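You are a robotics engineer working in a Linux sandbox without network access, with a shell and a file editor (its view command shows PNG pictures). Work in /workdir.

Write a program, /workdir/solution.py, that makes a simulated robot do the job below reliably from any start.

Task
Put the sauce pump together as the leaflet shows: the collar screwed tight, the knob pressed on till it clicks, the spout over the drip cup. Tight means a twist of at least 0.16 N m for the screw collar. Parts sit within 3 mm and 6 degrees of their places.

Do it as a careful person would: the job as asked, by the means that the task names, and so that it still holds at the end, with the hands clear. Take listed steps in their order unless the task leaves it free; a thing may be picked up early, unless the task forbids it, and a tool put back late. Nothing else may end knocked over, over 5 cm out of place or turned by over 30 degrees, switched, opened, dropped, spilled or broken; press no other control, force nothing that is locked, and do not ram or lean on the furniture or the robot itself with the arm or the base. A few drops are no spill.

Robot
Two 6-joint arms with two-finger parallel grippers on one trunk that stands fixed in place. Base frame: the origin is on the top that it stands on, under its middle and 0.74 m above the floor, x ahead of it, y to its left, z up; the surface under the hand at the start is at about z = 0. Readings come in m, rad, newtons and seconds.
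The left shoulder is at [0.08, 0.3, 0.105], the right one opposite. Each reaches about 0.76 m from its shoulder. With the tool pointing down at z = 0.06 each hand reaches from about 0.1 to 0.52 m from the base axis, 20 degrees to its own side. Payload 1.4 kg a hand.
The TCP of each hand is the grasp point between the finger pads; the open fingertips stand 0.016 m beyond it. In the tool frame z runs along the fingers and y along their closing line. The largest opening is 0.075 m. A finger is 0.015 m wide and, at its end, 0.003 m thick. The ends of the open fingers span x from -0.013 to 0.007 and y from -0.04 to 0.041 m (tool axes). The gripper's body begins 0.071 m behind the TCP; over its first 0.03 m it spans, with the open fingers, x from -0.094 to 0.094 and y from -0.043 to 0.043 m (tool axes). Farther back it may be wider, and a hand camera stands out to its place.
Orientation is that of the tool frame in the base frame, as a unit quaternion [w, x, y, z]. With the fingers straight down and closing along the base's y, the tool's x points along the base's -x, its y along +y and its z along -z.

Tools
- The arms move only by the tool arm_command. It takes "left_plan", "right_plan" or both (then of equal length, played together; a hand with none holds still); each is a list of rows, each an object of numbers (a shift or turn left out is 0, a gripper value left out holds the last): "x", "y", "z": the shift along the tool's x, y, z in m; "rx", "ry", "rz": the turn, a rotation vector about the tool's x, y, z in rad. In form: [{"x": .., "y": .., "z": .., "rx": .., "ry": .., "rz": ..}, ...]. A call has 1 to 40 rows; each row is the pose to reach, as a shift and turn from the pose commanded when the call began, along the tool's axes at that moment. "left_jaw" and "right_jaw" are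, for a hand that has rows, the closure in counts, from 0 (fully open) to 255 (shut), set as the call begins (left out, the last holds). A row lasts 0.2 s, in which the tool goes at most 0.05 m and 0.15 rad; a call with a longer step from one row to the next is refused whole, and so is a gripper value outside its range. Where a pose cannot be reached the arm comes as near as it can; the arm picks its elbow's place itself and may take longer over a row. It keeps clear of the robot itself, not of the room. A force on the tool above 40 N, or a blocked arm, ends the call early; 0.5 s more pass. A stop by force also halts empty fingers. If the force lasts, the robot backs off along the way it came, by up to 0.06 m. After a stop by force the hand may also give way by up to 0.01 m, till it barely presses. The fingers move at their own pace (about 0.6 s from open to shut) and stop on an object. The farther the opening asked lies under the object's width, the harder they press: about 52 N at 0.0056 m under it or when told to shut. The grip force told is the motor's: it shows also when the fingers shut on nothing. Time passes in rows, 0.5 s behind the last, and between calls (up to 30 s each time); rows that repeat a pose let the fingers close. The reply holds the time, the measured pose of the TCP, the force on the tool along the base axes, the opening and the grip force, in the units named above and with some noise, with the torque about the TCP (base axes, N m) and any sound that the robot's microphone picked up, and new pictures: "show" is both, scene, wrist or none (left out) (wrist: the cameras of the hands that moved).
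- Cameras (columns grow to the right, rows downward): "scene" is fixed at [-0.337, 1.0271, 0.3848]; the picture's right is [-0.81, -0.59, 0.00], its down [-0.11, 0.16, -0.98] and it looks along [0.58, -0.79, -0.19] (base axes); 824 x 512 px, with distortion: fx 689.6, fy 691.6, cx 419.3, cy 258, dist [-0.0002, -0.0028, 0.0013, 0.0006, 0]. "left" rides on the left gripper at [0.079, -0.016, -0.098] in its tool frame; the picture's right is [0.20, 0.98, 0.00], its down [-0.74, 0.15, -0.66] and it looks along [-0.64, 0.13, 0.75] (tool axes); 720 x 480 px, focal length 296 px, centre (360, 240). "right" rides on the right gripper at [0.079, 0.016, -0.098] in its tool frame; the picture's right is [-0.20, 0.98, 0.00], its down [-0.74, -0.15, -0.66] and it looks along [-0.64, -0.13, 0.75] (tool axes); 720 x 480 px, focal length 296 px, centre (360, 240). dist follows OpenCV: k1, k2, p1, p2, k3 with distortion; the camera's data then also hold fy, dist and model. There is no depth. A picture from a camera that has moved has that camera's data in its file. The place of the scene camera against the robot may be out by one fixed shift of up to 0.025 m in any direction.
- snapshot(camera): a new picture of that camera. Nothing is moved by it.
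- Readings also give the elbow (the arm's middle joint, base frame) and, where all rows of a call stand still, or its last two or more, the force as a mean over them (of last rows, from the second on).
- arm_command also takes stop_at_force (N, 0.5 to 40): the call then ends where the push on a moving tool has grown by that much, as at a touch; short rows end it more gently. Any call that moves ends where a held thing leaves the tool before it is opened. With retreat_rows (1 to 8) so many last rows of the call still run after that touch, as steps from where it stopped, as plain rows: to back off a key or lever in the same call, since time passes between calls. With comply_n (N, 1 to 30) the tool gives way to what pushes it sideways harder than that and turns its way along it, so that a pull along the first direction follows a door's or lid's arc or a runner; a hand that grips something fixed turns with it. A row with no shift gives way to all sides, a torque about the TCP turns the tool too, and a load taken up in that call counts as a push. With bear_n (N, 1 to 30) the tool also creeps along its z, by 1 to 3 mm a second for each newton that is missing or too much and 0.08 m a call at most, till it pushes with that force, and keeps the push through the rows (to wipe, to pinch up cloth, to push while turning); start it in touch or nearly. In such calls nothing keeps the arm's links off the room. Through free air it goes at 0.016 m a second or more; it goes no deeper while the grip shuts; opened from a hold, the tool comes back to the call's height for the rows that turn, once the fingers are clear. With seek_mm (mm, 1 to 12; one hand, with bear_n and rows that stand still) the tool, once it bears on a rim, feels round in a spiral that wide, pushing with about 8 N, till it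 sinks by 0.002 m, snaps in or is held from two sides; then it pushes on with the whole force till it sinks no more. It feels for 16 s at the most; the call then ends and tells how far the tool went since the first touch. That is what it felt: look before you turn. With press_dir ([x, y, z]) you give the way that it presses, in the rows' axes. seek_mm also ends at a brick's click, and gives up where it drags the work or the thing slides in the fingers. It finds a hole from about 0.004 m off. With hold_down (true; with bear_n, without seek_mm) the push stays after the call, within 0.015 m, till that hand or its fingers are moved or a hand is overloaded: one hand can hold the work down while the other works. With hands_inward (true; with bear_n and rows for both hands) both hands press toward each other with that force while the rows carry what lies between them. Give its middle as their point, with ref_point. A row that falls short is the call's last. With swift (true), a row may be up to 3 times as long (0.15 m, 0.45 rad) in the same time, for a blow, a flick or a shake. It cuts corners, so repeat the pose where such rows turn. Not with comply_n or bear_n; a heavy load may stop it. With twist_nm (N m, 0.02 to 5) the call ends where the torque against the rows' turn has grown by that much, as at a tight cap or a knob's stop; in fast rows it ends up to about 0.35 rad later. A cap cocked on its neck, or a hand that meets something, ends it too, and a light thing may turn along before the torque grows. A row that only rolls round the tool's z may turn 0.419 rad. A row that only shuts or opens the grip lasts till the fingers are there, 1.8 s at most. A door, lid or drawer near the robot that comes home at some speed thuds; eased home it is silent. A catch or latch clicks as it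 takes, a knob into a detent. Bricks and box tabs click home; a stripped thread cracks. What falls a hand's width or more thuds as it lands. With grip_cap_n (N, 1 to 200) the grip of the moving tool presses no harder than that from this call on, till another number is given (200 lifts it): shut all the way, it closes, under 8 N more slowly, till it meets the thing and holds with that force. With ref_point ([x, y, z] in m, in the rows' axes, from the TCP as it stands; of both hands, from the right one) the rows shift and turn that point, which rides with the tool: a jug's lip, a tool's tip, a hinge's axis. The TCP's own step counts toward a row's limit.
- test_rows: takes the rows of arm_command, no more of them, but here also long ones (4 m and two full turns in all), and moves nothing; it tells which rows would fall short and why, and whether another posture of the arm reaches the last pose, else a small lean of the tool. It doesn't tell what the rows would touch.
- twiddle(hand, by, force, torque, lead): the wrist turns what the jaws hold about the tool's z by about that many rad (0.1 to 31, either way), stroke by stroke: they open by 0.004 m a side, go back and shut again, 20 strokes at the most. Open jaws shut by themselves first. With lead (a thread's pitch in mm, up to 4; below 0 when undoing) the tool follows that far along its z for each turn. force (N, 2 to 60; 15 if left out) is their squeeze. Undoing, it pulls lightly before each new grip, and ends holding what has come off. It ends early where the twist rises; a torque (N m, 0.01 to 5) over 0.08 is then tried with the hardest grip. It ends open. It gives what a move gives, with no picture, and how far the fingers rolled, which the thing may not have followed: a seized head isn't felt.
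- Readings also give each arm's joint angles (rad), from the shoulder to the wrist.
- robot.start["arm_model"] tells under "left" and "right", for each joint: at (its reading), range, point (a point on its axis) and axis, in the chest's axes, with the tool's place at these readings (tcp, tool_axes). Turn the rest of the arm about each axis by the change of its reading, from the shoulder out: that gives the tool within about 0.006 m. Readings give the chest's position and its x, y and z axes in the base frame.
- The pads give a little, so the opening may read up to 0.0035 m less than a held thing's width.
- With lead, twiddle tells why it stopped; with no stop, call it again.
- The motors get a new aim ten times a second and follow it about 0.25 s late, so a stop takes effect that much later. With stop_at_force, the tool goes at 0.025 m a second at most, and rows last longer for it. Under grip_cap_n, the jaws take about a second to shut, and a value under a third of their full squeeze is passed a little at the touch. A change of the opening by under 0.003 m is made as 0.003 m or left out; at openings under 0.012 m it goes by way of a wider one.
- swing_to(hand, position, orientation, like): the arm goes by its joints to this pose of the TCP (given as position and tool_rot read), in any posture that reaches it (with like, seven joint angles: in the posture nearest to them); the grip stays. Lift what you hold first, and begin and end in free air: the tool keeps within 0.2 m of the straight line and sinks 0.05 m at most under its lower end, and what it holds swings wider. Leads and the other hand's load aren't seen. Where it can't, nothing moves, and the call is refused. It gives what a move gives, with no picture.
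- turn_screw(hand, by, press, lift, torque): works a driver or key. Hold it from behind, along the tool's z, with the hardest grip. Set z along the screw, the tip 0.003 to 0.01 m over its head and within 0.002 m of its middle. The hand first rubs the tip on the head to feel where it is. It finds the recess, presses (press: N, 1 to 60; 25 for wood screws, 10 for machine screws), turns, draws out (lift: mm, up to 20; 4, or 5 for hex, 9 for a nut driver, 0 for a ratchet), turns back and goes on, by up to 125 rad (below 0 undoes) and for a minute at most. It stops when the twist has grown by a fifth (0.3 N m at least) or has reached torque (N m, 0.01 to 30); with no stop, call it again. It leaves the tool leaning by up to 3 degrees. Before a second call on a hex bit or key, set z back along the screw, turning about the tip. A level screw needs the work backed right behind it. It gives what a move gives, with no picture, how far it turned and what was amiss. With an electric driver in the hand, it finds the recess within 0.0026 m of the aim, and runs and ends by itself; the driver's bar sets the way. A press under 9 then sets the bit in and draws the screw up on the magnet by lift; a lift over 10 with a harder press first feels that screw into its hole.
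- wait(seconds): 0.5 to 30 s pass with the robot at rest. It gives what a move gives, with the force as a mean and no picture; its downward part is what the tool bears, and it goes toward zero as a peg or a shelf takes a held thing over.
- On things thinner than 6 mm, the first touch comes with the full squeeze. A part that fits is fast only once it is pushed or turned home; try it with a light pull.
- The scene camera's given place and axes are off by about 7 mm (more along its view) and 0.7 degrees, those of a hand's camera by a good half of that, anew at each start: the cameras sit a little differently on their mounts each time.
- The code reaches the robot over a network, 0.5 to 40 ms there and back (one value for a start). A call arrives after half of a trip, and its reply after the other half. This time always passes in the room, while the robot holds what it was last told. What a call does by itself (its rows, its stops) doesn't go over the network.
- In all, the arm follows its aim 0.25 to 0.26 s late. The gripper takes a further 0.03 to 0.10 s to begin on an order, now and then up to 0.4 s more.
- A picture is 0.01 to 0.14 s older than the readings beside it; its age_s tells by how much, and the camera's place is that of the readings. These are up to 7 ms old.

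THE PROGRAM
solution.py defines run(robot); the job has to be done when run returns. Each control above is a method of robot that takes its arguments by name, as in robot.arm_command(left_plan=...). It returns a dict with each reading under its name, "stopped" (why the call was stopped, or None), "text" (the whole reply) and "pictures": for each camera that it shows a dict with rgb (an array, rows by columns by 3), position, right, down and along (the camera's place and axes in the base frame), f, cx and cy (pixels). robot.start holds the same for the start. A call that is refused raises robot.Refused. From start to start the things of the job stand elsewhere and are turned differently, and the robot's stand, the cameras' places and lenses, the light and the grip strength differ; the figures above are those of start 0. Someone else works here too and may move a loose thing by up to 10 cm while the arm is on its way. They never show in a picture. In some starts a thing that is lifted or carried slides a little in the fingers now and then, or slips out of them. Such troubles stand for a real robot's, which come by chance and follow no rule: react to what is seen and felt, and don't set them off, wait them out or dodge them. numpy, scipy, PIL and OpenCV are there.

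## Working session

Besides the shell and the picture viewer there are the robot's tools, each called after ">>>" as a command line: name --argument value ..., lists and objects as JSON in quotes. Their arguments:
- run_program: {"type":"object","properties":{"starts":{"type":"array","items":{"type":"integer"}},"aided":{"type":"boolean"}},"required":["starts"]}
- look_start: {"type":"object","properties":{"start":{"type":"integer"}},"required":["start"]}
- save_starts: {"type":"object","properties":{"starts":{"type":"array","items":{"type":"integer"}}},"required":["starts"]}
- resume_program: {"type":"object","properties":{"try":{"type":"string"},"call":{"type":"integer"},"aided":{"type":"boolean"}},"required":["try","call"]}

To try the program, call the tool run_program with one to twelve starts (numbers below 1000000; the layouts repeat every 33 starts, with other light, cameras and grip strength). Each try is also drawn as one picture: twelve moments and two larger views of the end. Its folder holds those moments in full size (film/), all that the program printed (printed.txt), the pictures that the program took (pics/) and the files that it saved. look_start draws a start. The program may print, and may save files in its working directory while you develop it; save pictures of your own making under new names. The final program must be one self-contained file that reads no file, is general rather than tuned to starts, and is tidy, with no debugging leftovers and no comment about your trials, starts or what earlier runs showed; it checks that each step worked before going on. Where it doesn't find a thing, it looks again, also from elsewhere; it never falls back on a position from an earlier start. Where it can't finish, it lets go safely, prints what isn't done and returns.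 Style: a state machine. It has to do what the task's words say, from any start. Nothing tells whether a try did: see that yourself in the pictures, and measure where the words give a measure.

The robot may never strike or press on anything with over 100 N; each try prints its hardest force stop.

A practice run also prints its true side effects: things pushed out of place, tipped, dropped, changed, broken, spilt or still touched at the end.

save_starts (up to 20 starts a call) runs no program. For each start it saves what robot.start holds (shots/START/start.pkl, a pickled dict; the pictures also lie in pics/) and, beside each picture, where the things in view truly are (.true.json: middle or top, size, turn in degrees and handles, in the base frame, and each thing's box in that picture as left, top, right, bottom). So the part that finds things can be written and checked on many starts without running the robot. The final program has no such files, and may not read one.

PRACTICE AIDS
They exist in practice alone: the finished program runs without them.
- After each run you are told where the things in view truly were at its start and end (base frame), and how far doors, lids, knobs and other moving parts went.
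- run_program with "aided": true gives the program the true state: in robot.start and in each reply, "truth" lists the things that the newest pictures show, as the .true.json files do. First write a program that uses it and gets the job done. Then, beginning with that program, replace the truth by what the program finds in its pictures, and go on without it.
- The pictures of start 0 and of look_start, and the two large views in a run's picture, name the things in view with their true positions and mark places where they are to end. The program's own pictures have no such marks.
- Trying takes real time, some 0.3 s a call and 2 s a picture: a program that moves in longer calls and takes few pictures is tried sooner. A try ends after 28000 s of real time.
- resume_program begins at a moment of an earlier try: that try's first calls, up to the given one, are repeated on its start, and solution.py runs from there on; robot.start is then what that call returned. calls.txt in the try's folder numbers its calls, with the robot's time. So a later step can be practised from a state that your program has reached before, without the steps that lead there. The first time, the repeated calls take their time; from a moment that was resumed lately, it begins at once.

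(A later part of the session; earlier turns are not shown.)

```bash
cd /workdir/dev; cat src/a_geometry.py src/b_shape.py src/c_models.py
```

```text
import functools
import itertools

import cv2
import numpy as np
from scipy.spatial import ConvexHull
from scipy.spatial.transform import Rotation

# ---------------------------------------------------------------------------
# Geometry. Poses are 4x4 matrices; a twist is (shift, turn about the origin).
# ---------------------------------------------------------------------------

MM = 0.001
DEG = np.pi / 180
EX, EY, EZ = np.eye(3)


def unit(v):
    return v / (np.linalg.norm(v, axis=-1, keepdims=True) + 1e-12)


def skew(v):
    return np.array([[0, -v[2], v[1]], [v[2], 0, -v[0]], [-v[1], v[0], 0]])


def turn(vector):
    """The rotation matrix of a rotation vector."""
    return cv2.Rodrigues(np.asarray(vector, float))[0]


def turn_vector(matrix):
    return Rotation.from_matrix(matrix).as_rotvec()


def about(axis, angle):
    """Rotation matrices about one axis by an angle or an array of angles."""
    k = skew(axis)
    angle = np.asarray(angle, float)[..., None, None]
    return np.eye(3) + np.sin(angle) * k + (1 - np.cos(angle)) * (k @ k)


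def pose(place=(0, 0, 0), rotation=np.eye(3)):
    place = np.asarray(place, float)
    matrix = np.zeros(np.broadcast_shapes(place.shape[:-1], rotation.shape[:-2]) + (4, 4))
    matrix[..., :3, :3], matrix[..., :3, 3], matrix[..., 3, 3] = rotation, place, 1
    return matrix


def inverse(matrix):
    back = np.swapaxes(matrix[..., :3, :3], -1, -2)
    return pose(-(back @ matrix[..., :3, 3:])[..., 0], back)


def moved(matrix, points):
    """Points (n, 3) carried by one pose or by a stack of poses."""
    return points @ np.swapaxes(matrix[..., :3, :3], -1, -2) + matrix[..., None, :3, 3]


def shifted(matrix, shift):
    return pose(shift) @ matrix


def upright(x, y, z=0.0, yaw=0.0):
    return pose((x, y, z), about(EZ, yaw))


def yaw_of(matrix):
    return np.arctan2(matrix[1, 0], matrix[0, 0])


def wrapped(angle, period=2 * np.pi):
    return (angle + period / 2) % period - period / 2


def nudged(matrix, step):
    """A pose after a small step (shift, turn) along its own axes."""
    return matrix @ pose(step[:3], turn(step[3:]))


def step_between(a, b):
    relative = inverse(a) @ b
    return np.r_[relative[:3, 3], turn_vector(relative[:3, :3])]


def adjoint(matrix):
    """Maps a step along a pose's own axes to a twist in the outer frame."""
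    rotation = matrix[:3, :3]
    return np.block([[rotation, skew(matrix[:3, 3]) @ rotation], [np.zeros((3, 3)), rotation]])


def between(a, b, count):
    """Poses on the straight way from a to b, without a."""
    part = np.arange(1, count + 1)[:, None] / count
    turns = Rotation.from_rotvec(part * step_between(a, b)[3:]).as_matrix()
    return pose(a[:3, 3] + part * (b[:3, 3] - a[:3, 3]), a[:3, :3] @ turns)


# ---------------------------------------------------------------------------
# Kinematics of the two arms, which mirror each other.
# ---------------------------------------------------------------------------

SIDES = {"left": 1, "right": -1}
JOINT_LOW = np.array([-2.583, -1.536, 0.035, -1.536, 0.035, -2.059])
JOINT_HIGH = np.array([3.019, 2.059, 3.054, 1.536, 3.107, 2.059])
JOINT_SQUARE = np.array([0, 0, np.pi / 2, 0, np.pi / 2, 0])
TOOL_DOWN = np.diag([-1.0, 1.0, -1.0])


def tool_rotation(heading, tilt):
    """The tool pointing down, leant by tilt toward heading, with level fingers."""
    return about(EZ, heading) @ about(EY, -np.asarray(tilt)) @ TOOL_DOWN


class Chain:
    """One arm, described in the posture with the upper arm up and the rest level."""

    def __init__(self, side):
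        self.sign = s = SIDES[side]
        self.root = np.array([0.06, 0.3 * s, 0.105])
        self.points = self.root + np.array([[0, 0, 0], [0.02, 0, 0], [0.02, 0, 0.264], [0.265, 0, 0.324],
                                            [0.339, 0, 0.324], [0.339, 0, 0.324]])
        self.axes = np.array([-s * EZ, EY, EY, EY, s * EZ, -s * EX])
        self.tool = pose(self.root + [0.5053, 0, 0.28], about(EY, np.pi / 2))

    def links(self, q):
        """How each link has moved from the square posture, for joint angles (..., 6)."""
        links, total = [], np.eye(4)
        for i, (point, axis) in enumerate(zip(self.points, self.axes)):
            rotation = about(axis, q[..., i] - JOINT_SQUARE[i])
            total = total @ pose(point - rotation @ point, rotation)
            links.append(total)
        return links

    def forward(self, q):
        return self.links(q)[-1] @ self.tool

    def twists(self, q):
        """The twist that each joint gives the tool, as columns."""
        columns = []
        for link, point, axis in zip(self.links(q), self.points, self.axes):
            way = link[:3, :3] @ axis
            columns.append(np.r_[skew(link[:3, :3] @ point + link[:3, 3]) @ way, way])
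        return np.array(columns).T

    def joints(self, tool):
        """Joint angles for tool poses (..., 4, 4); not-a-number beyond the arm's length."""
        rotation = tool[..., :3, :3]
        wrist = tool[..., :3, 3] - 0.044 * rotation[..., 0] - 0.1663 * rotation[..., 2] - self.root
        swing = np.arctan2(wrist[..., 1], wrist[..., 0])
        local = about(EZ, -swing) @ rotation
        yaw = np.arcsin(np.clip(local[..., 1, 2], -1, 1))
        pitch = wrapped(np.arctan2(-local[..., 2, 2], local[..., 0, 2]) - np.pi / 2) + np.pi / 2
        rest = about(EZ, -yaw) @ about(EY, -pitch) @ local
        roll = np.arctan2(rest[..., 2, 1], rest[..., 1, 1])
        out = np.hypot(wrist[..., 0], wrist[..., 1]) - 0.02 - 0.074 * np.cos(pitch)
        up = wrist[..., 2] + 0.074 * np.sin(pitch)
        upper, fore = 0.264, np.hypot(0.245, 0.06)
        cosine = (out ** 2 + up ** 2 - upper ** 2 - fore ** 2) / (2 * upper * fore)
        bend = np.arccos(np.where(np.abs(cosine) <= 1, cosine, np.nan))
        shoulder = np.arctan2(out, up) - np.arctan2(fore * np.sin(bend), upper + fore * np.cos(bend))
        elbow = bend + np.arctan2(0.06, 0.245)
        return np.stack([-self.sign * swing, shoulder, elbow, pitch - shoulder - elbow + np.pi / 2,
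                         np.pi / 2 + self.sign * yaw, -self.sign * roll], -1)


def joint_room(q):
    """How far the joint that is nearest to its end is from it; below zero if out of reach."""
    return np.nan_to_num(np.minimum(q - JOINT_LOW, JOINT_HIGH - q).min(-1), nan=-1.0)




# ---------------------------------------------------------------------------
# Shapes: convex solids (for hiding and for clearance) and edges (for fitting).
# ---------------------------------------------------------------------------

class Shape:
    """A rigid body. It is drawn in millimetres and answers in metres."""

    def __init__(self):
        self._solids, self._edges, self.hulls = [], [], []

    def solid(self, corners, sign=1):
        """The convex hull of some corners; with sign -1 it is a hole in the other solids."""
        corners = np.asarray(corners, float) * MM
        planes = ConvexHull(corners).equations
        planes = planes[np.unique(planes.round(6) + 0.0, axis=0, return_index=True)[1]]
        self._solids.append((planes, sign))
        self.hulls.append(corners)

    def edge(self, points, tangents, radius=0.0, slack=0.6):
        """Edge points. With a radius they are the axis of a rod, whose two outlines are the edges."""
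        for signed in ((radius, -radius) if radius else (0.0,)):
            extra = np.tile([signed * MM, slack * MM, len(self._edges)], (len(points), 1))
            self._edges.append(np.c_[np.asarray(points) * MM, unit(np.asarray(tangents, float)), extra])

    def line(self, a, b, radius=0.0, trim=1.0, slack=0.6):
        a, b = np.array(a, float), np.array(b, float)
        length = np.linalg.norm(b - a)
        count = int(length / 1.5 + 0.37)
        if count:
            part = (trim + (np.arange(count) + 0.5) / count * (length - 2 * trim)) / length
            self.edge(a + part[:, None] * (b - a), np.tile(b - a, (count, 1)), radius, slack)

    def circle(self, radius, z, x=0.0, y=0.0, slack=0.6):
        angle = np.linspace(0, 2 * np.pi, int(radius * 4.2 + 0.37), endpoint=False)
        cos, sin = np.cos(angle), np.sin(angle)
        self.edge(np.c_[x + radius * cos, y + radius * sin, z + 0 * cos], np.c_[-sin, cos, 0 * cos], slack=slack)

    def rectangle(self, width, length, z, y=0.0, trim=1.0, slack=0.6):
        corners = [(i * width / 2, y + j * length / 2, z) for i, j in ((-1, -1), (1, -1), (1, 1), (-1, 1))]
        for a, b in zip(corners, corners[1:] + corners[:1]):
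            self.line(a, b, trim=trim, slack=slack)

    def box(self, width, length, low, high, y=0.0, sign=1, corner=0.0, edges="low high side"):
        """An upright box, its four upright edges rounded by corner."""
        signs = list(itertools.product((-1, 1), repeat=2))
        outline = [(i * (width / 2 - a), y + j * (length / 2 - b))
                   for i, j in signs for a, b in ((corner, 0), (0, corner))]
        self.solid([(*point, z) for point in outline for z in (low, high)], sign)
        for name, z in (("low", low), ("high", high)):
            if name in edges:
                self.rectangle(width, length, z, y, trim=corner + 1)
        if "side" in edges:
            for i, j in signs:
                x0, y0 = i * (width / 2 - corner), y + j * (length / 2 - corner)
                self.line((x0, y0, low), (x0, y0, high), radius=corner)

    def cylinder(self, radius, low, high, x=0.0, y=0.0, sign=1, edges="low high side"):
        """An upright cylinder or, with sign -1, a bore."""
        angle = np.arange(16) * np.pi / 8
        reach = radius if sign > 0 else radius / np.cos(np.pi / 16)
        self.solid([(x + reach * np.cos(a), y + reach * np.sin(a), z) for a in angle for z in (low, high)], sign)
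        for name, z in (("low", low), ("high", high)):
            if name in edges:
                self.circle(radius, z, x, y)
        if "side" in edges and sign > 0:
            self.line((x, y, low), (x, y, high), radius=radius, trim=0.5)

    def pipe(self, path, radius):
        """A round pipe along a path in the plane x = 0."""
        path = np.array(path, float)
        angle = np.arange(8) * np.pi / 4
        for a, b in zip(path, path[1:]):
            ring = 0.95 * radius * (np.outer(np.cos(angle), EX) + np.outer(np.sin(angle), np.cross(unit(b - a), EX)))
            self.solid(np.r_[a + ring, b + ring])
            self.line(a, b, radius=radius, trim=0.0, slack=1.5)

    def done(self):
        self.planes = np.concatenate([planes for planes, _ in self._solids])
        self.firsts = np.cumsum([0] + [len(planes) for planes, _ in self._solids[:-1]])
        self.signs = np.array([sign for _, sign in self._solids])
        table = np.concatenate(self._edges) if self._edges else np.zeros((0, 9))
        self.points, self.tangents = table[:, :3], table[:, 3:6]
        self.radii, self.slacks, self.runs = table[:, 6], table[:, 7], table[:, 8]
        corners = np.concatenate(self.hulls)
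        self.low, self.high = corners.min(0), corners.max(0)
        self.middle = (self.low + self.high) / 2
        self.reach = np.linalg.norm(corners - self.middle, axis=1).max()
        return self

    def outline(self, eye):
        """The edge points as seen from eye, in the shape's frame."""
        sight, radii = eye - self.points, self.radii[:, None]
        sight -= (sight * self.tangents).sum(1, keepdims=True) * self.tangents
        distance = np.linalg.norm(sight, axis=1, keepdims=True) + 1e-9
        lean = np.clip(np.abs(radii) / distance, 0, 1)
        aside = np.cross(self.tangents, sight / distance) * np.sqrt(1 - lean ** 2)
        return self.points + radii * aside + np.abs(radii) * lean * sight / distance

    def material(self, points, eye):
        """How much material lies between each point and the eye."""
        way = eye - points
        rate = way @ self.planes[:, :3].T
        rate[rate == 0] = 1e-12
        cross = -(points @ self.planes[:, :3].T + self.planes[:, 3]) / rate
        enter = np.maximum.reduceat(np.where(rate < 0, cross, 0), self.firsts, axis=1).clip(0, 1)
        leave = np.minimum.reduceat(np.where(rate > 0, cross, 1), self.firsts, axis=1).clip(0, 1)
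        return np.maximum(leave - enter, 0) @ self.signs * np.linalg.norm(way, axis=1)

    def distance(self, points):
        """A lower bound of each point's distance from the shape, its holes taken as filled."""
        each = np.maximum.reduceat(points @ self.planes[:, :3].T + self.planes[:, 3], self.firsts, axis=1)
        return each[:, self.signs > 0].min(1)


# ---------------------------------------------------------------------------
# The things of the job. Each stands on z = 0; +y is the pump's back.
# ---------------------------------------------------------------------------

def base_shape():
    shape = Shape()
    shape.box(110, 210, 0, 12)
    for length, y, top, bevel in ((122, 30, 37, 3.5), (52, -66.7, 18.2, 3)):
        shape.box(68, length + 8, 12, top, y)
        shape.box(62, length + 2, 12, top, y, sign=-1, edges="")
        shape.rectangle(64, length + 4, top, y)
        shape.rectangle(60, length, top - bevel, y, slack=2.5)
    shape.rectangle(60, 122, 12, 30)
    return shape.done()


def tub_shape(width, length, height, wall):
    shape = Shape()
    shape.box(width, length, 0, height, corner=4)
    shape.box(width - 2 * wall, length - 2 * wall, 3, height, sign=-1, corner=1.5, edges="high")
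    return shape.done()


def lid_shape():
    shape = Shape()
    shape.box(58, 120, 8, 14)
    shape.box(50, 112, 0, 8, edges="low side")
    shape.box(34.8, 34.8, 0, 14, 22, sign=-1, edges="low high")
    shape.box(17.7, 17.7, 0, 14, -34, sign=-1, edges="low high")
    return shape.done()


def barrel_shape():
    shape = Shape()
    shape.cylinder(15.5, 0, 76, edges="low side")
    shape.box(33, 33, 76, 86, edges="low side")
    shape.cylinder(24, 86, 92)
    shape.cylinder(15.5, 92, 104)
    shape.cylinder(12.4, 8, 104, sign=-1, edges="high")
    return shape.done()


def ball_shape():
    shape, k = Shape(), np.arange(20)
    z = (k + 0.5) / 20
    ways = np.c_[np.sqrt(1 - z * z) * np.cos(2.4 * k), np.sqrt(1 - z * z) * np.sin(2.4 * k), z]
    shape.solid(np.r_[ways, -ways] * 7.6 + 8 * EZ)
    shape.edge(np.tile(8 * EZ, (20, 1)), ways, 7.7)
    return shape.done()


def spring_shape():
    shape = Shape()
    shape.cylinder(11.3, 0.7, 61.3)
    shape.cylinder(9.3, 0.7, 61.3, sign=-1, edges="low high")
    return shape.done()


def plunger_shape():
    shape = Shape()
    shape.cylinder(11.8, 0, 13.4)
    shape.cylinder(4.95, 13.4, 82, edges="low side")
    shape.cylinder(3.4, 82, 85, edges="high")
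    return shape.done()


def bush_shape(radius, height, bore):
    shape = Shape()
    shape.cylinder(radius, 0, height)
    shape.cylinder(bore, 0, height, sign=-1, edges="high")
    return shape.done()


def knob_shape():
    shape = Shape()
    shape.cylinder(11.9, 0, 14.6, edges="low side")
    shape.cylinder(19.6, 14.6, 24.4)
    shape.cylinder(9, 24.4, 27.5, edges="")
    return shape.done()


def spout_shape():
    shape, bend = Shape(), np.linspace(0, np.pi / 2, 4)
    shape.cylinder(6, 0, 76, edges="low side")
    shape.box(16, 16, 76, 86, edges="low side")
    shape.box(26, 26, 86, 91.6)
    over = [(0, 13 * np.cos(a) - 13, 119.3 + 13 * np.sin(a)) for a in bend]
    down = [(0, -51.5 - 13 * np.sin(a), 119.3 + 13 * np.cos(a)) for a in bend]
    shape.pipe([(0, 0, 91.6)] + over + down + [(0, -64.5, 111.5)], 6)
    shape.circle(6, 111.5, y=-64.5)
    return shape.done()


def holder_shape():
    shape = Shape()
    shape.box(200, 70, 0, 6.5)
    shape.cylinder(10.6, 6.5, 58, 75.4, 10.2)
    shape.cylinder(6.6, 6.5, 25.4)
    shape.cylinder(6.6, 6.5, 14.6, -70)
    return shape.done()


def leaflet_shape():
    def on_board(across, up):
        return across, -97 + up / 2, up * np.sqrt(0.75)

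    shape = Shape()
    board = [on_board(across, up) for across in (-210, 210) for up in (0, 306)]
    shape.solid(board + [(-210, 97, 0), (210, 97, 0)])
    for up in (2, 100, 190, 280, 306):
        shape.line(on_board(-210, up), on_board(210, up), slack=5)
    for across in (-210, -121, 40, 210):
        shape.line(on_board(across, 10), on_board(across, 280), slack=5)
    return shape.done()


def trunk_shape():
    """The trunk and the plates under the two arms."""
    shape = Shape()
    shape.cylinder(50, 0, 45, edges="")
    shape.cylinder(36, 45, 130, edges="")
    shape.pipe([(0, 0, 100), (-130, 0, 520)], 22)
    for y in (-300, 300):
        shape.solid(list(itertools.product((25, 95), (y - 101, y + 101), (0, 6))))
    return shape.done()


def finger_shape(sign):
    """One finger, with its pad in the plane y = 0 of the tool frame."""
    shape = Shape()
    waist = [(9, 0, -40), (-57, 0, -40), (9, 17, -40), (-57, 20, -40)]
    tip = [(x, y, 13.5) for x in (-6, 7) for y in (0, 3)]
    root = [(x, y, z) for x in (-94, 9) for y in (0, 25) for z in (-53, -63)]
    for corners in (tip + waist, waist + root):
        shape.solid(np.array(corners) * [1, sign, 1])
    return shape.done()


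def palm_shape(sign):
    """The rail behind the fingers, and the outlines that the wide open fingers show to the camera."""
    shape = Shape()
    shape.solid(list(itertools.product((-96, 11), (-62, 62), (-61, -90))))
    for path in ([(-4.4, -37.4, 11.5), (-8.7, -37.4, 6.8), (-15.3, -37.5, -0.8), (-42.4, -37.9, -41.4)],
                 [(8.5, -39.8, 10), (9.5, -43.4, -15.4), (11, -56.5, -50.3)],
                 [(-6.3, 37.6, 12.1), (-10.6, 37.5, 7.4), (-17.2, 37.4, -0.2), (-44.4, 37.1, -40.7)],
                 [(6.4, 40.8, 10.7), (7.2, 44.8, -14.6), (8, 58.6, -49.3)]):
        path = np.array(path) * [1, sign, 1]
        for a, b in zip(path, path[1:]):
            shape.line(a, b, trim=1.5, slack=500)
    return shape.done()


FINGERS = {sign: finger_shape(sign) for sign in (-1, 1)}
STANDING = np.eye(4)


def lying(length, radius, other_radius=None):
    """How a round part of some length rests on its side."""
    slope = np.arctan2((other_radius or radius) - radius, length)
    rotation = about(EX, slope - np.pi / 2)
    return pose(np.array([0, -length / 2, radius * np.cos(slope)]) * MM, rotation)


class Kind:
    """What is known of a thing beforehand.

    colour: its colour class. core: points of it that show this colour from all sides (mm).
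    period: the turn about z after which it is the same again, 0 for a round thing.
    rests: its poses at rest on a flat top. decks: its own flat tops (width, length, y, z).
    roughness: how far off a fit of its shape may be (mm).
    """

    def __init__(self, shape, colour, core, period, rests=(STANDING,), decks=(), roughness=0.1):
        self.shape, self.colour, self.core = shape, colour, np.array(core, float) * MM
        self.period, self.rests, self.decks = period * DEG, rests, np.array(decks, float) * MM
        self.roughness = roughness


KINDS = {
    "holder": Kind(holder_shape(), "teal", [(x, y, 6) for x in (-85, -35, 35, 90) for y in (-22, 22)], 360,
                   decks=[(200, 70, 0, 8)]),
    "lid": Kind(lid_shape(), "black", [(x, y, 12) for x in (-22, 22) for y in (-48, 0, 48)], 360,
                decks=[(58, 120, 0, 14)]),
    "base": Kind(base_shape(), "grey", [(0, y, 12) for y in (-70, 0, 70)], 360, decks=[(110, 210, 0, 12)]),
    "leaflet": Kind(leaflet_shape(), "printed", [(x, z * 0.577 - 97, z) for x in range(-175, 180, 25) for z in (45, 125)],
                    360, roughness=5.0),
    "knob": Kind(knob_shape(), "red", [(12, 0, 22), (-12, 0, 22), (0, 12, 22), (0, -12, 22)], 0),
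    "ring": Kind(bush_shape(12.85, 13.2, 5.4), "yellow", [(8, 0, 9), (-8, 0, 9), (0, 8, 9), (0, -8, 9)], 0),
    "ball": Kind(ball_shape(), "red", [(0, 0, 8)], 0),
    "cup": Kind(tub_shape(57.5, 49.2, 19.7, 2), "black", [(x, y, 10) for x in (-19, 19) for y in (-15, 15)], 180),
    "collar": Kind(bush_shape(21, 17.5, 6.3), "black", [(12, 0, 12), (-12, 0, 12), (0, 12, 12), (0, -12, 12)], 0),
    "jar": Kind(tub_shape(57.8, 120, 100, 2.45), "pale", [(0, y, 50) for y in (-40, 0, 40)], 180),
    "spout": Kind(spout_shape(), "grey", [(0, 0, 88), (0, -32, 132)], 360),
    "barrel": Kind(barrel_shape(), "grey", [(0, 0, 20), (0, 0, 60)], 90),
    "plunger": Kind(plunger_shape(), "grey", [(0, 0, 7), (0, 0, 40), (0, 0, 70)], 0),
    "spring": Kind(spring_shape(), "wiry", [(0, 0, z) for z in (8, 23, 39, 54)], 0, rests=(STANDING, lying(62, 11.5)),
                   roughness=0.4),
}
SOCKET = np.array([75.4, 10.2, 8]) * MM
```

```bash
cd /workdir/dev; cat src/d_picture.py src/e_belief.py
```

```text
# ---------------------------------------------------------------------------
# Pictures and the edges in them.
# ---------------------------------------------------------------------------

OPPONENTS = np.array([[0.3, 0.5, 0.2], [1.2, 0.6, -1.8], [1.2, -1.2, 0.0]], np.float32)
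COLOURS = ("red", "yellow", "teal", "black", "grey", "pale")


def sample(image, places):
    """The image at places (n, m, 2), interpolated."""
    return cv2.remap(image, places.astype(np.float32), None, cv2.INTER_LINEAR, borderMode=cv2.BORDER_REPLICATE)


class Picture:
    """One picture of a hand's camera, with the readings of its moment."""

    def __init__(self, data, arm):
        self.rgb = np.ascontiguousarray(data["rgb"][..., :3])
        self.focal = float(data["f"])
        self.centre = np.array([data["cx"], data["cy"]], float) - 0.5
        self.size = np.array(self.rgb.shape[1::-1])
        self.arm, self.opening = arm, arm.opening
        self.reading = arm.chain.joints(camera_pose(data) @ inverse(arm.mount))

    def project(self, local):
        return local[..., :2] / np.maximum(local[..., 2:], 1e-3) * self.focal + self.centre

    def inside(self, pixels, border=3):
        return ((pixels >= border) & (pixels <= self.size - 1 - border)).all(-1)

    def camera(self):
        return self.arm.camera_at(self.reading + self.arm.offsets)

    def cover(self, camera, placed_shapes):
        """The pixels that some shapes take up."""
        mask = np.zeros(self.rgb.shape[:2], np.uint8)
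        for shape, place in placed_shapes:
            for hull in shape.hulls:
                local = moved(inverse(camera) @ place, hull)
                if (local[:, 2] > 0.01).any():
                    pixels = self.project(np.maximum(local, [-9, -9, 0.01]))
                    cv2.fillConvexPoly(mask, cv2.convexHull(np.rint(pixels).astype(np.int32)), 1)
        return mask

    def hand(self):
        """Where the camera sees its own hand."""
        mask = self.cover(self.arm.true_mount(), self.arm.pieces(self.opening))
        return cv2.dilate(mask, np.ones((7, 7), np.uint8)) + cv2.erode(mask, np.ones((7, 7), np.uint8))

    @functools.lru_cache(maxsize=2)
    def gradients(self):
        """The gradients of the light's strength and colour, in units of the picture's own grain."""
        level = np.maximum(np.median(self.rgb[:180:4, ::4].reshape(-1, 3), axis=0), 30).astype(np.float32)
        tones = cv2.transform((self.rgb / level) ** 2, OPPONENTS)
        fine = np.dstack([cv2.GaussianBlur(tones[..., c], (0, 0), blur) for c, blur in enumerate((0.6, 1.0, 1.0))])
        fine -= cv2.GaussianBlur(tones, (0, 0), 3.5)
        around = 3.2 * np.sqrt(cv2.blur(cv2.blur(tones[..., :1], (15, 15)), (15, 15))[..., None].clip(0) + 0.05)
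        gx, gy = (cv2.Scharr(fine, -1, dx, 1 - dx, scale=1 / 32) / around for dx in (1, 0))
        grain = np.percentile(np.abs(gx[:180:2, ::3]).reshape(-1, 3), 35, axis=0) * 2.2
        grain = np.maximum(np.maximum(grain, 0.7 * grain[0]), 0.0012).astype(np.float32)
        return gx / grain, gy / grain

    def peaks(self, pixels, normals, reach):
        """The edges that cross each normal within reach: offsets and beliefs, both (n, m)."""
        offsets = np.arange(-reach - 1, reach + 1.01, 0.5)
        along = normals[:, None, ::-1] * [1, -1]
        places = pixels[:, None] + offsets[:, None] * normals[:, None]
        gx, gy = (sum(sample(g, places + k * along) for k in (-1.3, 0, 1.3)) / 3 for g in self.gradients())
        nx, ny = normals.astype(np.float32).T[..., None, None]
        across = np.linalg.norm(gx * nx + gy * ny, axis=2)
        askew = np.linalg.norm(gx * ny - gy * nx, axis=2)
        across = cv2.GaussianBlur(across, (3, 1), 0)
        before, here, after = across[:, :-2], across[:, 1:-1], across[:, 2:]
        strongest = cv2.dilate(across, np.ones((1, 11), np.uint8))[:, 1:-1] + 1e-6
        belief = here ** 4 / (here ** 4 + 3.0 ** 4) * np.minimum(1.6 * here / strongest, 1) ** 2
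        belief *= (here > before) & (here >= after) & (askew[:, 1:-1] < 0.55 * here + 0.8)
        refined = 0.25 * (before - after) / np.minimum(before - 2 * here + after, -1e-6)
        best = np.argsort(-belief, axis=1)[:, :max(4, int(reach * 0.7))]
        return (np.take_along_axis(offsets[1:-1] + refined.clip(-0.5, 0.5), best, 1),
                np.take_along_axis(belief, best, 1))

    def edge_pixels(self):
        """The pixels that lie on edges, and the edges' directions there."""
        gx, gy = self.gradients()
        cos = cv2.GaussianBlur((gx ** 2 - gy ** 2).sum(2), (0, 0), 0.8)
        sin = cv2.GaussianBlur(2 * (gx * gy).sum(2), (0, 0), 0.8)
        size, angle = np.sqrt(np.hypot(cos, sin)) * 50, np.arctan2(sin, cos) / 2
        dx, dy = (np.clip(size * f(angle), -3e4, 3e4).astype(np.int16) for f in (np.cos, np.sin))
        edges = cv2.Canny(dx, dy, 110, 190, L2gradient=True) * (self.hand == 0)
        _, labels, stats, _ = cv2.connectedComponentsWithStats(edges)
        rows, columns = np.nonzero((edges > 0) & (stats[labels, cv2.CC_STAT_AREA] >= 6))
        return np.c_[columns, rows], np.c_[-np.sin(angle[rows, columns]), np.cos(angle[rows, columns])]

    def colours(self):
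        """Each pixel's number in COLOURS, judged against the picture's light parts."""
        logs = np.log(cv2.blur(self.rgb, (3, 3)).astype(np.float32) + 6)
        tones = cv2.transform(logs, np.float32([[0.3, 0.5, 0.2], [1, -1, 0], [0, 1, -1]]))
        some = tones[::6, ::6][self.hand[::6, ::6] == 0]
        light, red, yellow = cv2.split(tones - np.median(some[some[:, 0] >= np.percentile(some[:, 0], 40)], axis=0))
        tests = [red > 0.5, yellow > 0.7, (red < -0.13) & (light > -1.3), light < -0.95, light < -0.17]
        return np.select(tests, range(len(tests)), len(tests)).astype(np.uint8)

    def features(self):
        """Distinct spots outside the hand: their rays in the camera's frame and their descriptors."""
        grey = cv2.cvtColor(self.rgb, cv2.COLOR_RGB2GRAY)
        grey = cv2.convertScaleAbs(grey, alpha=130 / max(np.median(grey[:150]), 1))
        free = (cv2.dilate(self.hand, np.ones((17, 17), np.uint8)) == 0).astype(np.uint8)
        spots, looks = cv2.SIFT_create(900, contrastThreshold=0.015).detectAndCompute(grey, free)
        if not spots:
            return np.zeros((0, 3)), np.zeros((0, 128), np.float32)
        flat = (np.array([spot.pt for spot in spots]) - 0.25 - self.centre) / self.focal
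        return unit(np.c_[flat, np.ones(len(flat))]), np.sqrt(looks / looks.sum(1, keepdims=True))


def camera_pose(data):
    axes = np.array([data["right"], data["down"], data["along"]], float).T
    return pose(data["position"], turn(turn_vector(axes)))


# ---------------------------------------------------------------------------
# Belief: one Kalman filter over the errors of both arms and the poses of all things.
# ---------------------------------------------------------------------------

OFFSETS, PLAY, MOUNT, FOOT = (slice(k, k + 6) for k in (0, 6, 12, 18))
STATES = 24 * len(SIDES) + 6 * len(KINDS)
PLAY_SPREAD = np.array([2.2, 1.6, 2.2, 2.2, 2.0, 2.0]) * 1e-3
ERROR_SPREAD = np.r_[np.array([0.6, 0.6, 0.7, 2.5, 2, 2.5]) * DEG, PLAY_SPREAD, np.array([2.4, 2, 4.5]) * MM,
                     [0.33 * DEG] * 3, np.array([15, 5, 4]) * MM, np.array([0.25, 0.4, 0.01]) * DEG]
SAG = np.r_[np.array([0, 0.45, 0.65]) * DEG, np.zeros(17), 1.5 * MM, 0, -DEG, 0]
DRIFT_PER_RADIAN = np.array([0.6, 0.8, 0.8, 1.6, 1.6, 1.2]) * 1e-3


def spread(shift, turn_degrees):
    """The covariance of a step, from its spreads in millimetres and degrees."""
    return np.diag(np.r_[np.broadcast_to(shift, 3) * MM, np.broadcast_to(turn_degrees, 3) * DEG] ** 2)


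def tool_reading(reply, side):
    w, x, y, z = reply[f"{side}_tool_rot"]
    return pose(reply[f"{side}_position"], Rotation.from_quat([x, y, z, w]).as_matrix())


class Arm:
    """An arm's readings, and the errors that part them from where it truly is."""

    def __init__(self, side, first, start):
        self.side, self.chain, self.states = side, Chain(side), np.arange(first, first + 24)
        self.error, self.palm = SAG.copy(), palm_shape(SIDES[side])
        self.offsets = self.error[OFFSETS]
        self.mount = inverse(tool_reading(start, side)) @ camera_pose(start["pictures"][side])
        self.read(start)
        self.aim, self.aim_known = self.reading, False

    def read(self, reply):
        self.reading = self.chain.joints(tool_reading(reply, self.side))
        self.opening = reply[f"{self.side}_opening"]

    def foot(self):
        return nudged(pose(self.chain.root), self.error[FOOT]) @ pose(-self.chain.root)

    def true_mount(self):
        return nudged(self.mount, self.error[MOUNT])

    def tool_at(self, q):
        return self.foot() @ self.chain.forward(q)

    def camera_at(self, q):
        return self.tool_at(q) @ self.true_mount()

    def joints_for(self, tool):
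        return self.chain.joints(inverse(self.foot()) @ tool)

    def joints(self):
        return self.reading + self.offsets + self.error[PLAY]

    def world(self):
        return self.tool_at(self.joints())

    def twist(self, q=None, camera=False):
        """How the states move the tool or the camera."""
        q = self.joints() if q is None else q
        matrix = np.zeros((6, STATES))
        matrix[:, self.states[OFFSETS]] = matrix[:, self.states[PLAY]] = adjoint(self.foot()) @ self.chain.twists(q)
        matrix[:, self.states[FOOT]] = adjoint(self.foot() @ pose(self.chain.root))
        if camera:
            matrix[:, self.states[MOUNT]] = adjoint(self.camera_at(q))
        return matrix

    def pieces(self, opening):
        """The hand's shapes and their poses in the tool frame."""
        return [(self.palm, np.eye(4))] + [(shape, pose(sign * opening / 2 * EY)) for sign, shape in FINGERS.items()]


class Body:
    """A thing and its pose on what carries it: the table (None), another thing or a hand."""

    def __init__(self, name, shape, states=(), kind=None):
        self.name, self.shape, self.states, self.kind = name, shape, np.array(states, int), kind
        self.carrier = self.pose = None

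    def world(self):
        return self.pose if self.carrier is None else self.carrier.world() @ self.pose

    def twist(self):
        matrix = np.zeros((6, STATES)) if self.carrier is None else self.carrier.twist()
        matrix[:, self.states] = adjoint(self.world())[:, :len(self.states)]
        return matrix

    def known(self):
        return self.pose is not None and (not isinstance(self.carrier, Body) or self.carrier.known())

    def rests_on(self, other):
        return self.carrier is other or (isinstance(self.carrier, Body) and self.carrier.rests_on(other))


class Edges:
    """The visible edge points of a shape in a picture, and how a step of the shape moves them."""

    def __init__(self, picture, camera, shape, place, screens, spacing=2.5):
        relative = inverse(camera) @ place
        points = shape.outline(inverse(relative)[:3, 3])
        local = moved(relative, points)
        pixels = picture.project(local)
        keep = np.flatnonzero((local[:, 2] > 0.04) & picture.inside(pixels, 5))
        cells = (pixels[keep] / spacing).astype(int) @ [1, 1000] + 1000000 * shape.runs[keep].astype(int)
        keep = keep[np.unique(cells, return_index=True)[1]]
        if shape is not picture.arm.palm:
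            keep = keep[picture.hand[pixels[keep, 1].astype(int), pixels[keep, 0].astype(int)] != 1]
        material = np.zeros(len(keep))
        for other, where in [(shape, place)] + screens:
            back = inverse(where)
            targets, eye = moved(back @ place, points[keep]), (back @ camera)[:3, 3]
            ways = unit(targets - eye)
            near = np.linalg.norm(np.cross(other.middle - eye, ways), axis=1) < other.reach
            if near.any():
                material[near] += other.material(targets[near], eye)
        keep = keep[material < shape.slacks[keep]]
        local, tangents = local[keep], shape.tangents[keep] @ relative[:3, :3].T
        flat = local[:, :2] / local[:, 2:]
        self.pixels, self.count = pixels[keep], len(keep)
        self.normals = unit((tangents[:, :2] - flat * tangents[:, 2:])[:, ::-1] * [1, -1])
        pull = np.c_[self.normals, -(self.normals * flat).sum(1)] * picture.focal / local[:, 2:] @ relative[:3, :3]
        self.jacobian = np.c_[pull, np.cross(points[keep], pull)]

    def weights(self):
        """Edges that lie too near to another to be told apart count little."""
        apart = self.pixels[:, None] - self.pixels
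        across = np.abs((apart * self.normals[:, None]).sum(2))
        beside = (across > 0.5) & (across < 2.5) & ((apart ** 2).sum(2) < 10)
        return np.where((beside & (np.abs(self.normals @ self.normals.T) > 0.9)).any(1), 0.15, 1.0)


class Fit:
    """A shape fitted to one picture, within a given doubt of where it was thought to be."""

    def __init__(self, picture, camera, shape, place, screens, doubt):
        self.step, self.count, self.quality = np.zeros(6), 0, 0.0
        self.information, self.pull = np.zeros((6, 6)), np.zeros(6)
        root = np.linalg.cholesky(doubt + spread(0.01, 0.01))
        for attempt in range(3):
            start = self.step
            edges = Edges(picture, camera, shape, nudged(place, start), screens)
            if edges.count < 8:
                self.count = 0
                return
            vague = np.percentile(np.linalg.norm(edges.jacobian @ root, axis=1), 80) if attempt == 0 else 0.0
            offsets, beliefs = picture.peaks(edges.pixels, edges.normals, int(np.clip(3 * vague + 3, 6, 26)))
            offsets = offsets + (edges.jacobian @ start)[:, None]
            if vague > 0.9:
                self.step = self.search(edges.jacobian, offsets, beliefs, root, vague)
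            self.settle(edges, offsets, beliefs, root)
            if np.abs(edges.jacobian @ (self.step - start)).mean() < 1.2:
                break

    @staticmethod
    def search(jacobian, offsets, beliefs, root, vague):
        """The step that lays most points on edges, by sampling ever more narrowly."""
        some = slice(None, None, len(jacobian) // 110 + 1)
        moves, offsets, beliefs = (np.float32(a[some]) for a in (jacobian @ root, offsets, beliefs))
        random, mean, width = np.random.default_rng(0), np.zeros(6), 1.2 * np.eye(6)
        for tolerance in np.geomspace(np.clip(vague, 2.5, 5), 1.8, 3 if vague < 2.5 else 6):
            tries = np.float32(mean + random.normal(size=(260, 6)) @ width.T)
            misses = (offsets - (tries @ moves.T)[..., None]) / np.float32(tolerance)
            scores = (beliefs * np.maximum(1 - misses ** 2, 0)).max(2).sum(1) - 0.8 * (tries ** 2).sum(1)
            best = tries[np.argsort(-scores)[:16]]
            mean, width = best[:8].mean(0), np.linalg.cholesky(1.3 * np.cov(best.T) + 1e-3 * np.eye(6))
        return root @ mean

    def settle(self, edges, offsets, beliefs, root):
        jacobian, weights, prior = edges.jacobian, edges.weights(), np.linalg.inv(root @ root.T)
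        for width in (1.3, 1.3, 1.0, 1.0, 0.8, 0.8, 0.7):
            misses = offsets - (jacobian @ self.step)[:, None]
            shares = beliefs * np.exp(-0.5 * (misses / width) ** 2)
            total = shares.sum(1) + 1e-9
            weighted = jacobian.T * (weights * total / (total + 0.15))
            self.information, self.pull = weighted @ jacobian, weighted @ ((shares * offsets).sum(1) / total)
            self.step = np.linalg.solve(self.information + prior, self.pull)
        hits = [(beliefs * np.exp(-0.5 * ((misses + aside) / 0.9) ** 2)).max(1) @ weights / weights.sum()
                for aside in (0, -4.5, -2.8, 2.8, 4.5)]
        self.count, self.quality = weights.sum(), hits[0] - np.mean(hits[1:])


class Belief:
    def __init__(self, start):
        self.arms = {side: Arm(side, 24 * k, start) for k, side in enumerate(SIDES)}
        self.bodies = {name: Body(name, kind.shape, 48 + 6 * k + np.arange(6), kind)
                       for k, (name, kind) in enumerate(KINDS.items())}
        self.covariance = np.diag(np.r_[ERROR_SPREAD, ERROR_SPREAD, np.zeros(STATES - 48)] ** 2)
        for arm in self.arms.values():
            at_tool, as_read = adjoint(inverse(arm.world())) @ arm.twist(), np.diag([(4 * MM) ** -2] * 3 + [0] * 3)
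            miss = step_between(arm.world(), arm.chain.forward(arm.reading))
            self.fuse(at_tool, as_read, as_read @ miss, np.zeros((6, 6)))

    def known(self):
        return [body for body in self.bodies.values() if body.known()]

    def held(self, arm):
        return next((body for body in self.known() if body.carrier is arm), None)

    def saved(self):
        return (self.covariance.copy(), [arm.error.copy() for arm in self.arms.values()],
                [(body.carrier, body.pose) for body in self.bodies.values()])

    def restore(self, saved):
        self.covariance = saved[0].copy()
        for arm, error in zip(self.arms.values(), saved[1]):
            arm.error[:] = error
        for body, (carrier, place) in zip(self.bodies.values(), saved[2]):
            body.carrier, body.pose = carrier, place

    def reset(self, states, covariance):
        self.covariance[states], self.covariance[:, states] = 0, 0
        self.covariance[np.ix_(states, states)] = covariance

    def put(self, body, carrier, place, doubt):
        """Say anew where a thing is on its carrier."""
        body.carrier, body.pose = carrier, place
        self.reset(body.states, doubt)

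    def loosen(self, body, doubt):
        self.covariance[np.ix_(body.states, body.states)] += doubt

    def stirred(self, arm, travel=0.0):
        """An arm has moved: its joints lie anew in their play, and it bends a little differently."""
        arm.error[PLAY] = 0
        self.reset(arm.states[PLAY], np.diag(PLAY_SPREAD ** 2))
        self.covariance[arm.states[OFFSETS], arm.states[OFFSETS]] += DRIFT_PER_RADIAN ** 2 * travel

    def shift(self, step):
        for arm in self.arms.values():
            arm.error += step[arm.states]
        for body in self.known():
            body.pose = nudged(body.pose, step[body.states])

    def fuse(self, matrix, information, pull, noise):
        """Take in what was measured of matrix @ states, given in information form."""
        reach = self.covariance @ matrix.T
        gain = reach @ np.linalg.inv(np.eye(6) + information @ (matrix @ reach + noise))
        self.shift(gain @ pull)
        self.covariance -= gain @ information @ reach.T
        self.covariance = (self.covariance + self.covariance.T) / 2

    def doubt(self, body, other_twist):
        """The covariance of a thing's pose against something else, along the thing's own axes."""
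        matrix = adjoint(inverse(body.world())) @ (body.twist() - other_twist)
        return matrix, matrix @ self.covariance @ matrix.T

    def screens(self, picture, tool, without):
        """All that may hide a thing in this picture."""
        return ([(body.shape, body.world()) for body in self.known() if body is not without]
                + [(shape, tool @ place) for shape, place in picture.arm.pieces(picture.opening)])

    def fit(self, picture, body, extra=0.0):
        """Fit one thing to a picture of the arm's present posture, and learn from it if it is there."""
        arm = picture.arm
        camera, place = arm.camera_at(arm.joints()), body.world()
        matrix, doubt = self.doubt(body, arm.twist(camera=True))
        sight = body.shape.middle - (inverse(place) @ camera)[:3, 3]
        roughness = body.kind.roughness if body.kind else 0.3
        noise = spread(roughness, 0.1 + roughness / 4)
        noise[:3, :3] += 0.004 ** 2 * np.outer(sight, sight)
        fit = Fit(picture, camera, body.shape, place, self.screens(picture, arm.world(), body), doubt + noise + extra)
        fit.good = fit.count >= 12 and fit.quality > good_quality(body.name)
        if fit.good:
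            if np.any(extra):
                self.loosen(body, extra)
            self.fuse(matrix, fit.information, fit.pull, noise)
        return fit

    def observe(self, picture, bodies):
        """Fit several things to a picture of the arm's present posture."""
        return {body.name: self.fit(picture, body) for body in bodies}

    def review(self, picture, bodies):
        """Fit things to a picture that was taken earlier, from another posture."""
        arm, reading = picture.arm, picture.arm.reading
        self.stirred(arm, 0.05)
        arm.reading = picture.reading
        fits = self.observe(picture, bodies)
        arm.reading = reading
        self.stirred(arm)
        return fits

    def observe_fingers(self, picture):
        """The wide open fingers show how the camera sits on the hand."""
        fingers = Body("fingers", picture.arm.palm)
        fingers.carrier, fingers.pose = picture.arm, np.eye(4)
        return self.fit(picture, fingers)

    def calibrate(self, pictures):
        """Find the arms' errors from the spots that pairs of pictures have in common."""
        features, pairs = [picture.features() for picture in pictures], []
        for i, j in itertools.combinations(range(len(pictures)), 2):
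            (rays_i, looks_i), (rays_j, looks_j) = features[i], features[j]
            if min(len(rays_i), len(rays_j)) < 8 or pictures[i].camera()[:3, 2] @ pictures[j].camera()[:3, 2] < 0.4:
                continue
            alike = looks_i @ looks_j.T
            partners, rows = alike.argmax(1), np.arange(len(alike))
            second, first = np.partition(alike, -2, axis=1)[:, -2:].T
            sure = (alike.argmax(0)[partners] == rows) & (first > 0.9) & (1 - first < 0.6 * (1 - second))
            if sure.sum() >= 8:
                pairs.append((i, j, rays_i[sure], rays_j[partners[sure]]))
        prior, total = np.linalg.inv(self.covariance[:48, :48]), np.zeros(48)
        for width in (25, 25, 12, 12, 6, 6, 3, 3, 1.5, 1.5, 1, 1):
            cameras = [picture.camera() for picture in pictures]
            twists = [p.arm.twist(p.reading + p.arm.offsets, camera=True)[:, :48] for p in pictures]
            information, pull = prior.copy(), -prior @ total
            for i, j, rays_i, rays_j in pairs:
                a, b = rays_i @ cameras[i][:3, :3].T, rays_j @ cameras[j][:3, :3].T
                line = cameras[j][:3, 3] - cameras[i][:3, 3]
                normal, both = np.cross(line, a), np.cross(a, b)
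                scale = pictures[i].focal / np.sqrt((normal ** 2 + np.cross(line, b) ** 2).sum(1) + 1e-5)
                misses = (normal * b).sum(1) * scale
                jacobian = np.c_[both, np.cross(cameras[j][:3, 3], both) + np.cross(b, normal)] * scale[:, None]
                weighted = jacobian.T / (1 + (misses / width) ** 2) ** 2 / width ** 2
                plays = np.c_[twists[i][:, pictures[i].arm.states[PLAY]], twists[j][:, pictures[j].arm.states[PLAY]]]
                damping = np.linalg.inv(np.eye(6) + weighted @ jacobian @ (plays * 6e-5 @ plays.T))
                matrix = twists[j] - twists[i]
                matrix[:, [*range(6, 12), *range(30, 36)]] = 0
                information += matrix.T @ damping @ weighted @ jacobian @ matrix
                pull -= matrix.T @ damping @ weighted @ misses
            step = np.linalg.solve(information, pull)
            total += step
            self.shift(np.r_[step, np.zeros(STATES - 48)])
        self.covariance[:48, :48] = np.linalg.inv(prior + (information - prior) / 3)


def good_quality(name):
    return {"spring": 0.17, "base": 0.2, "spout": 0.2, "plunger": 0.22, "barrel": 0.22}.get(name, 0.25)
```

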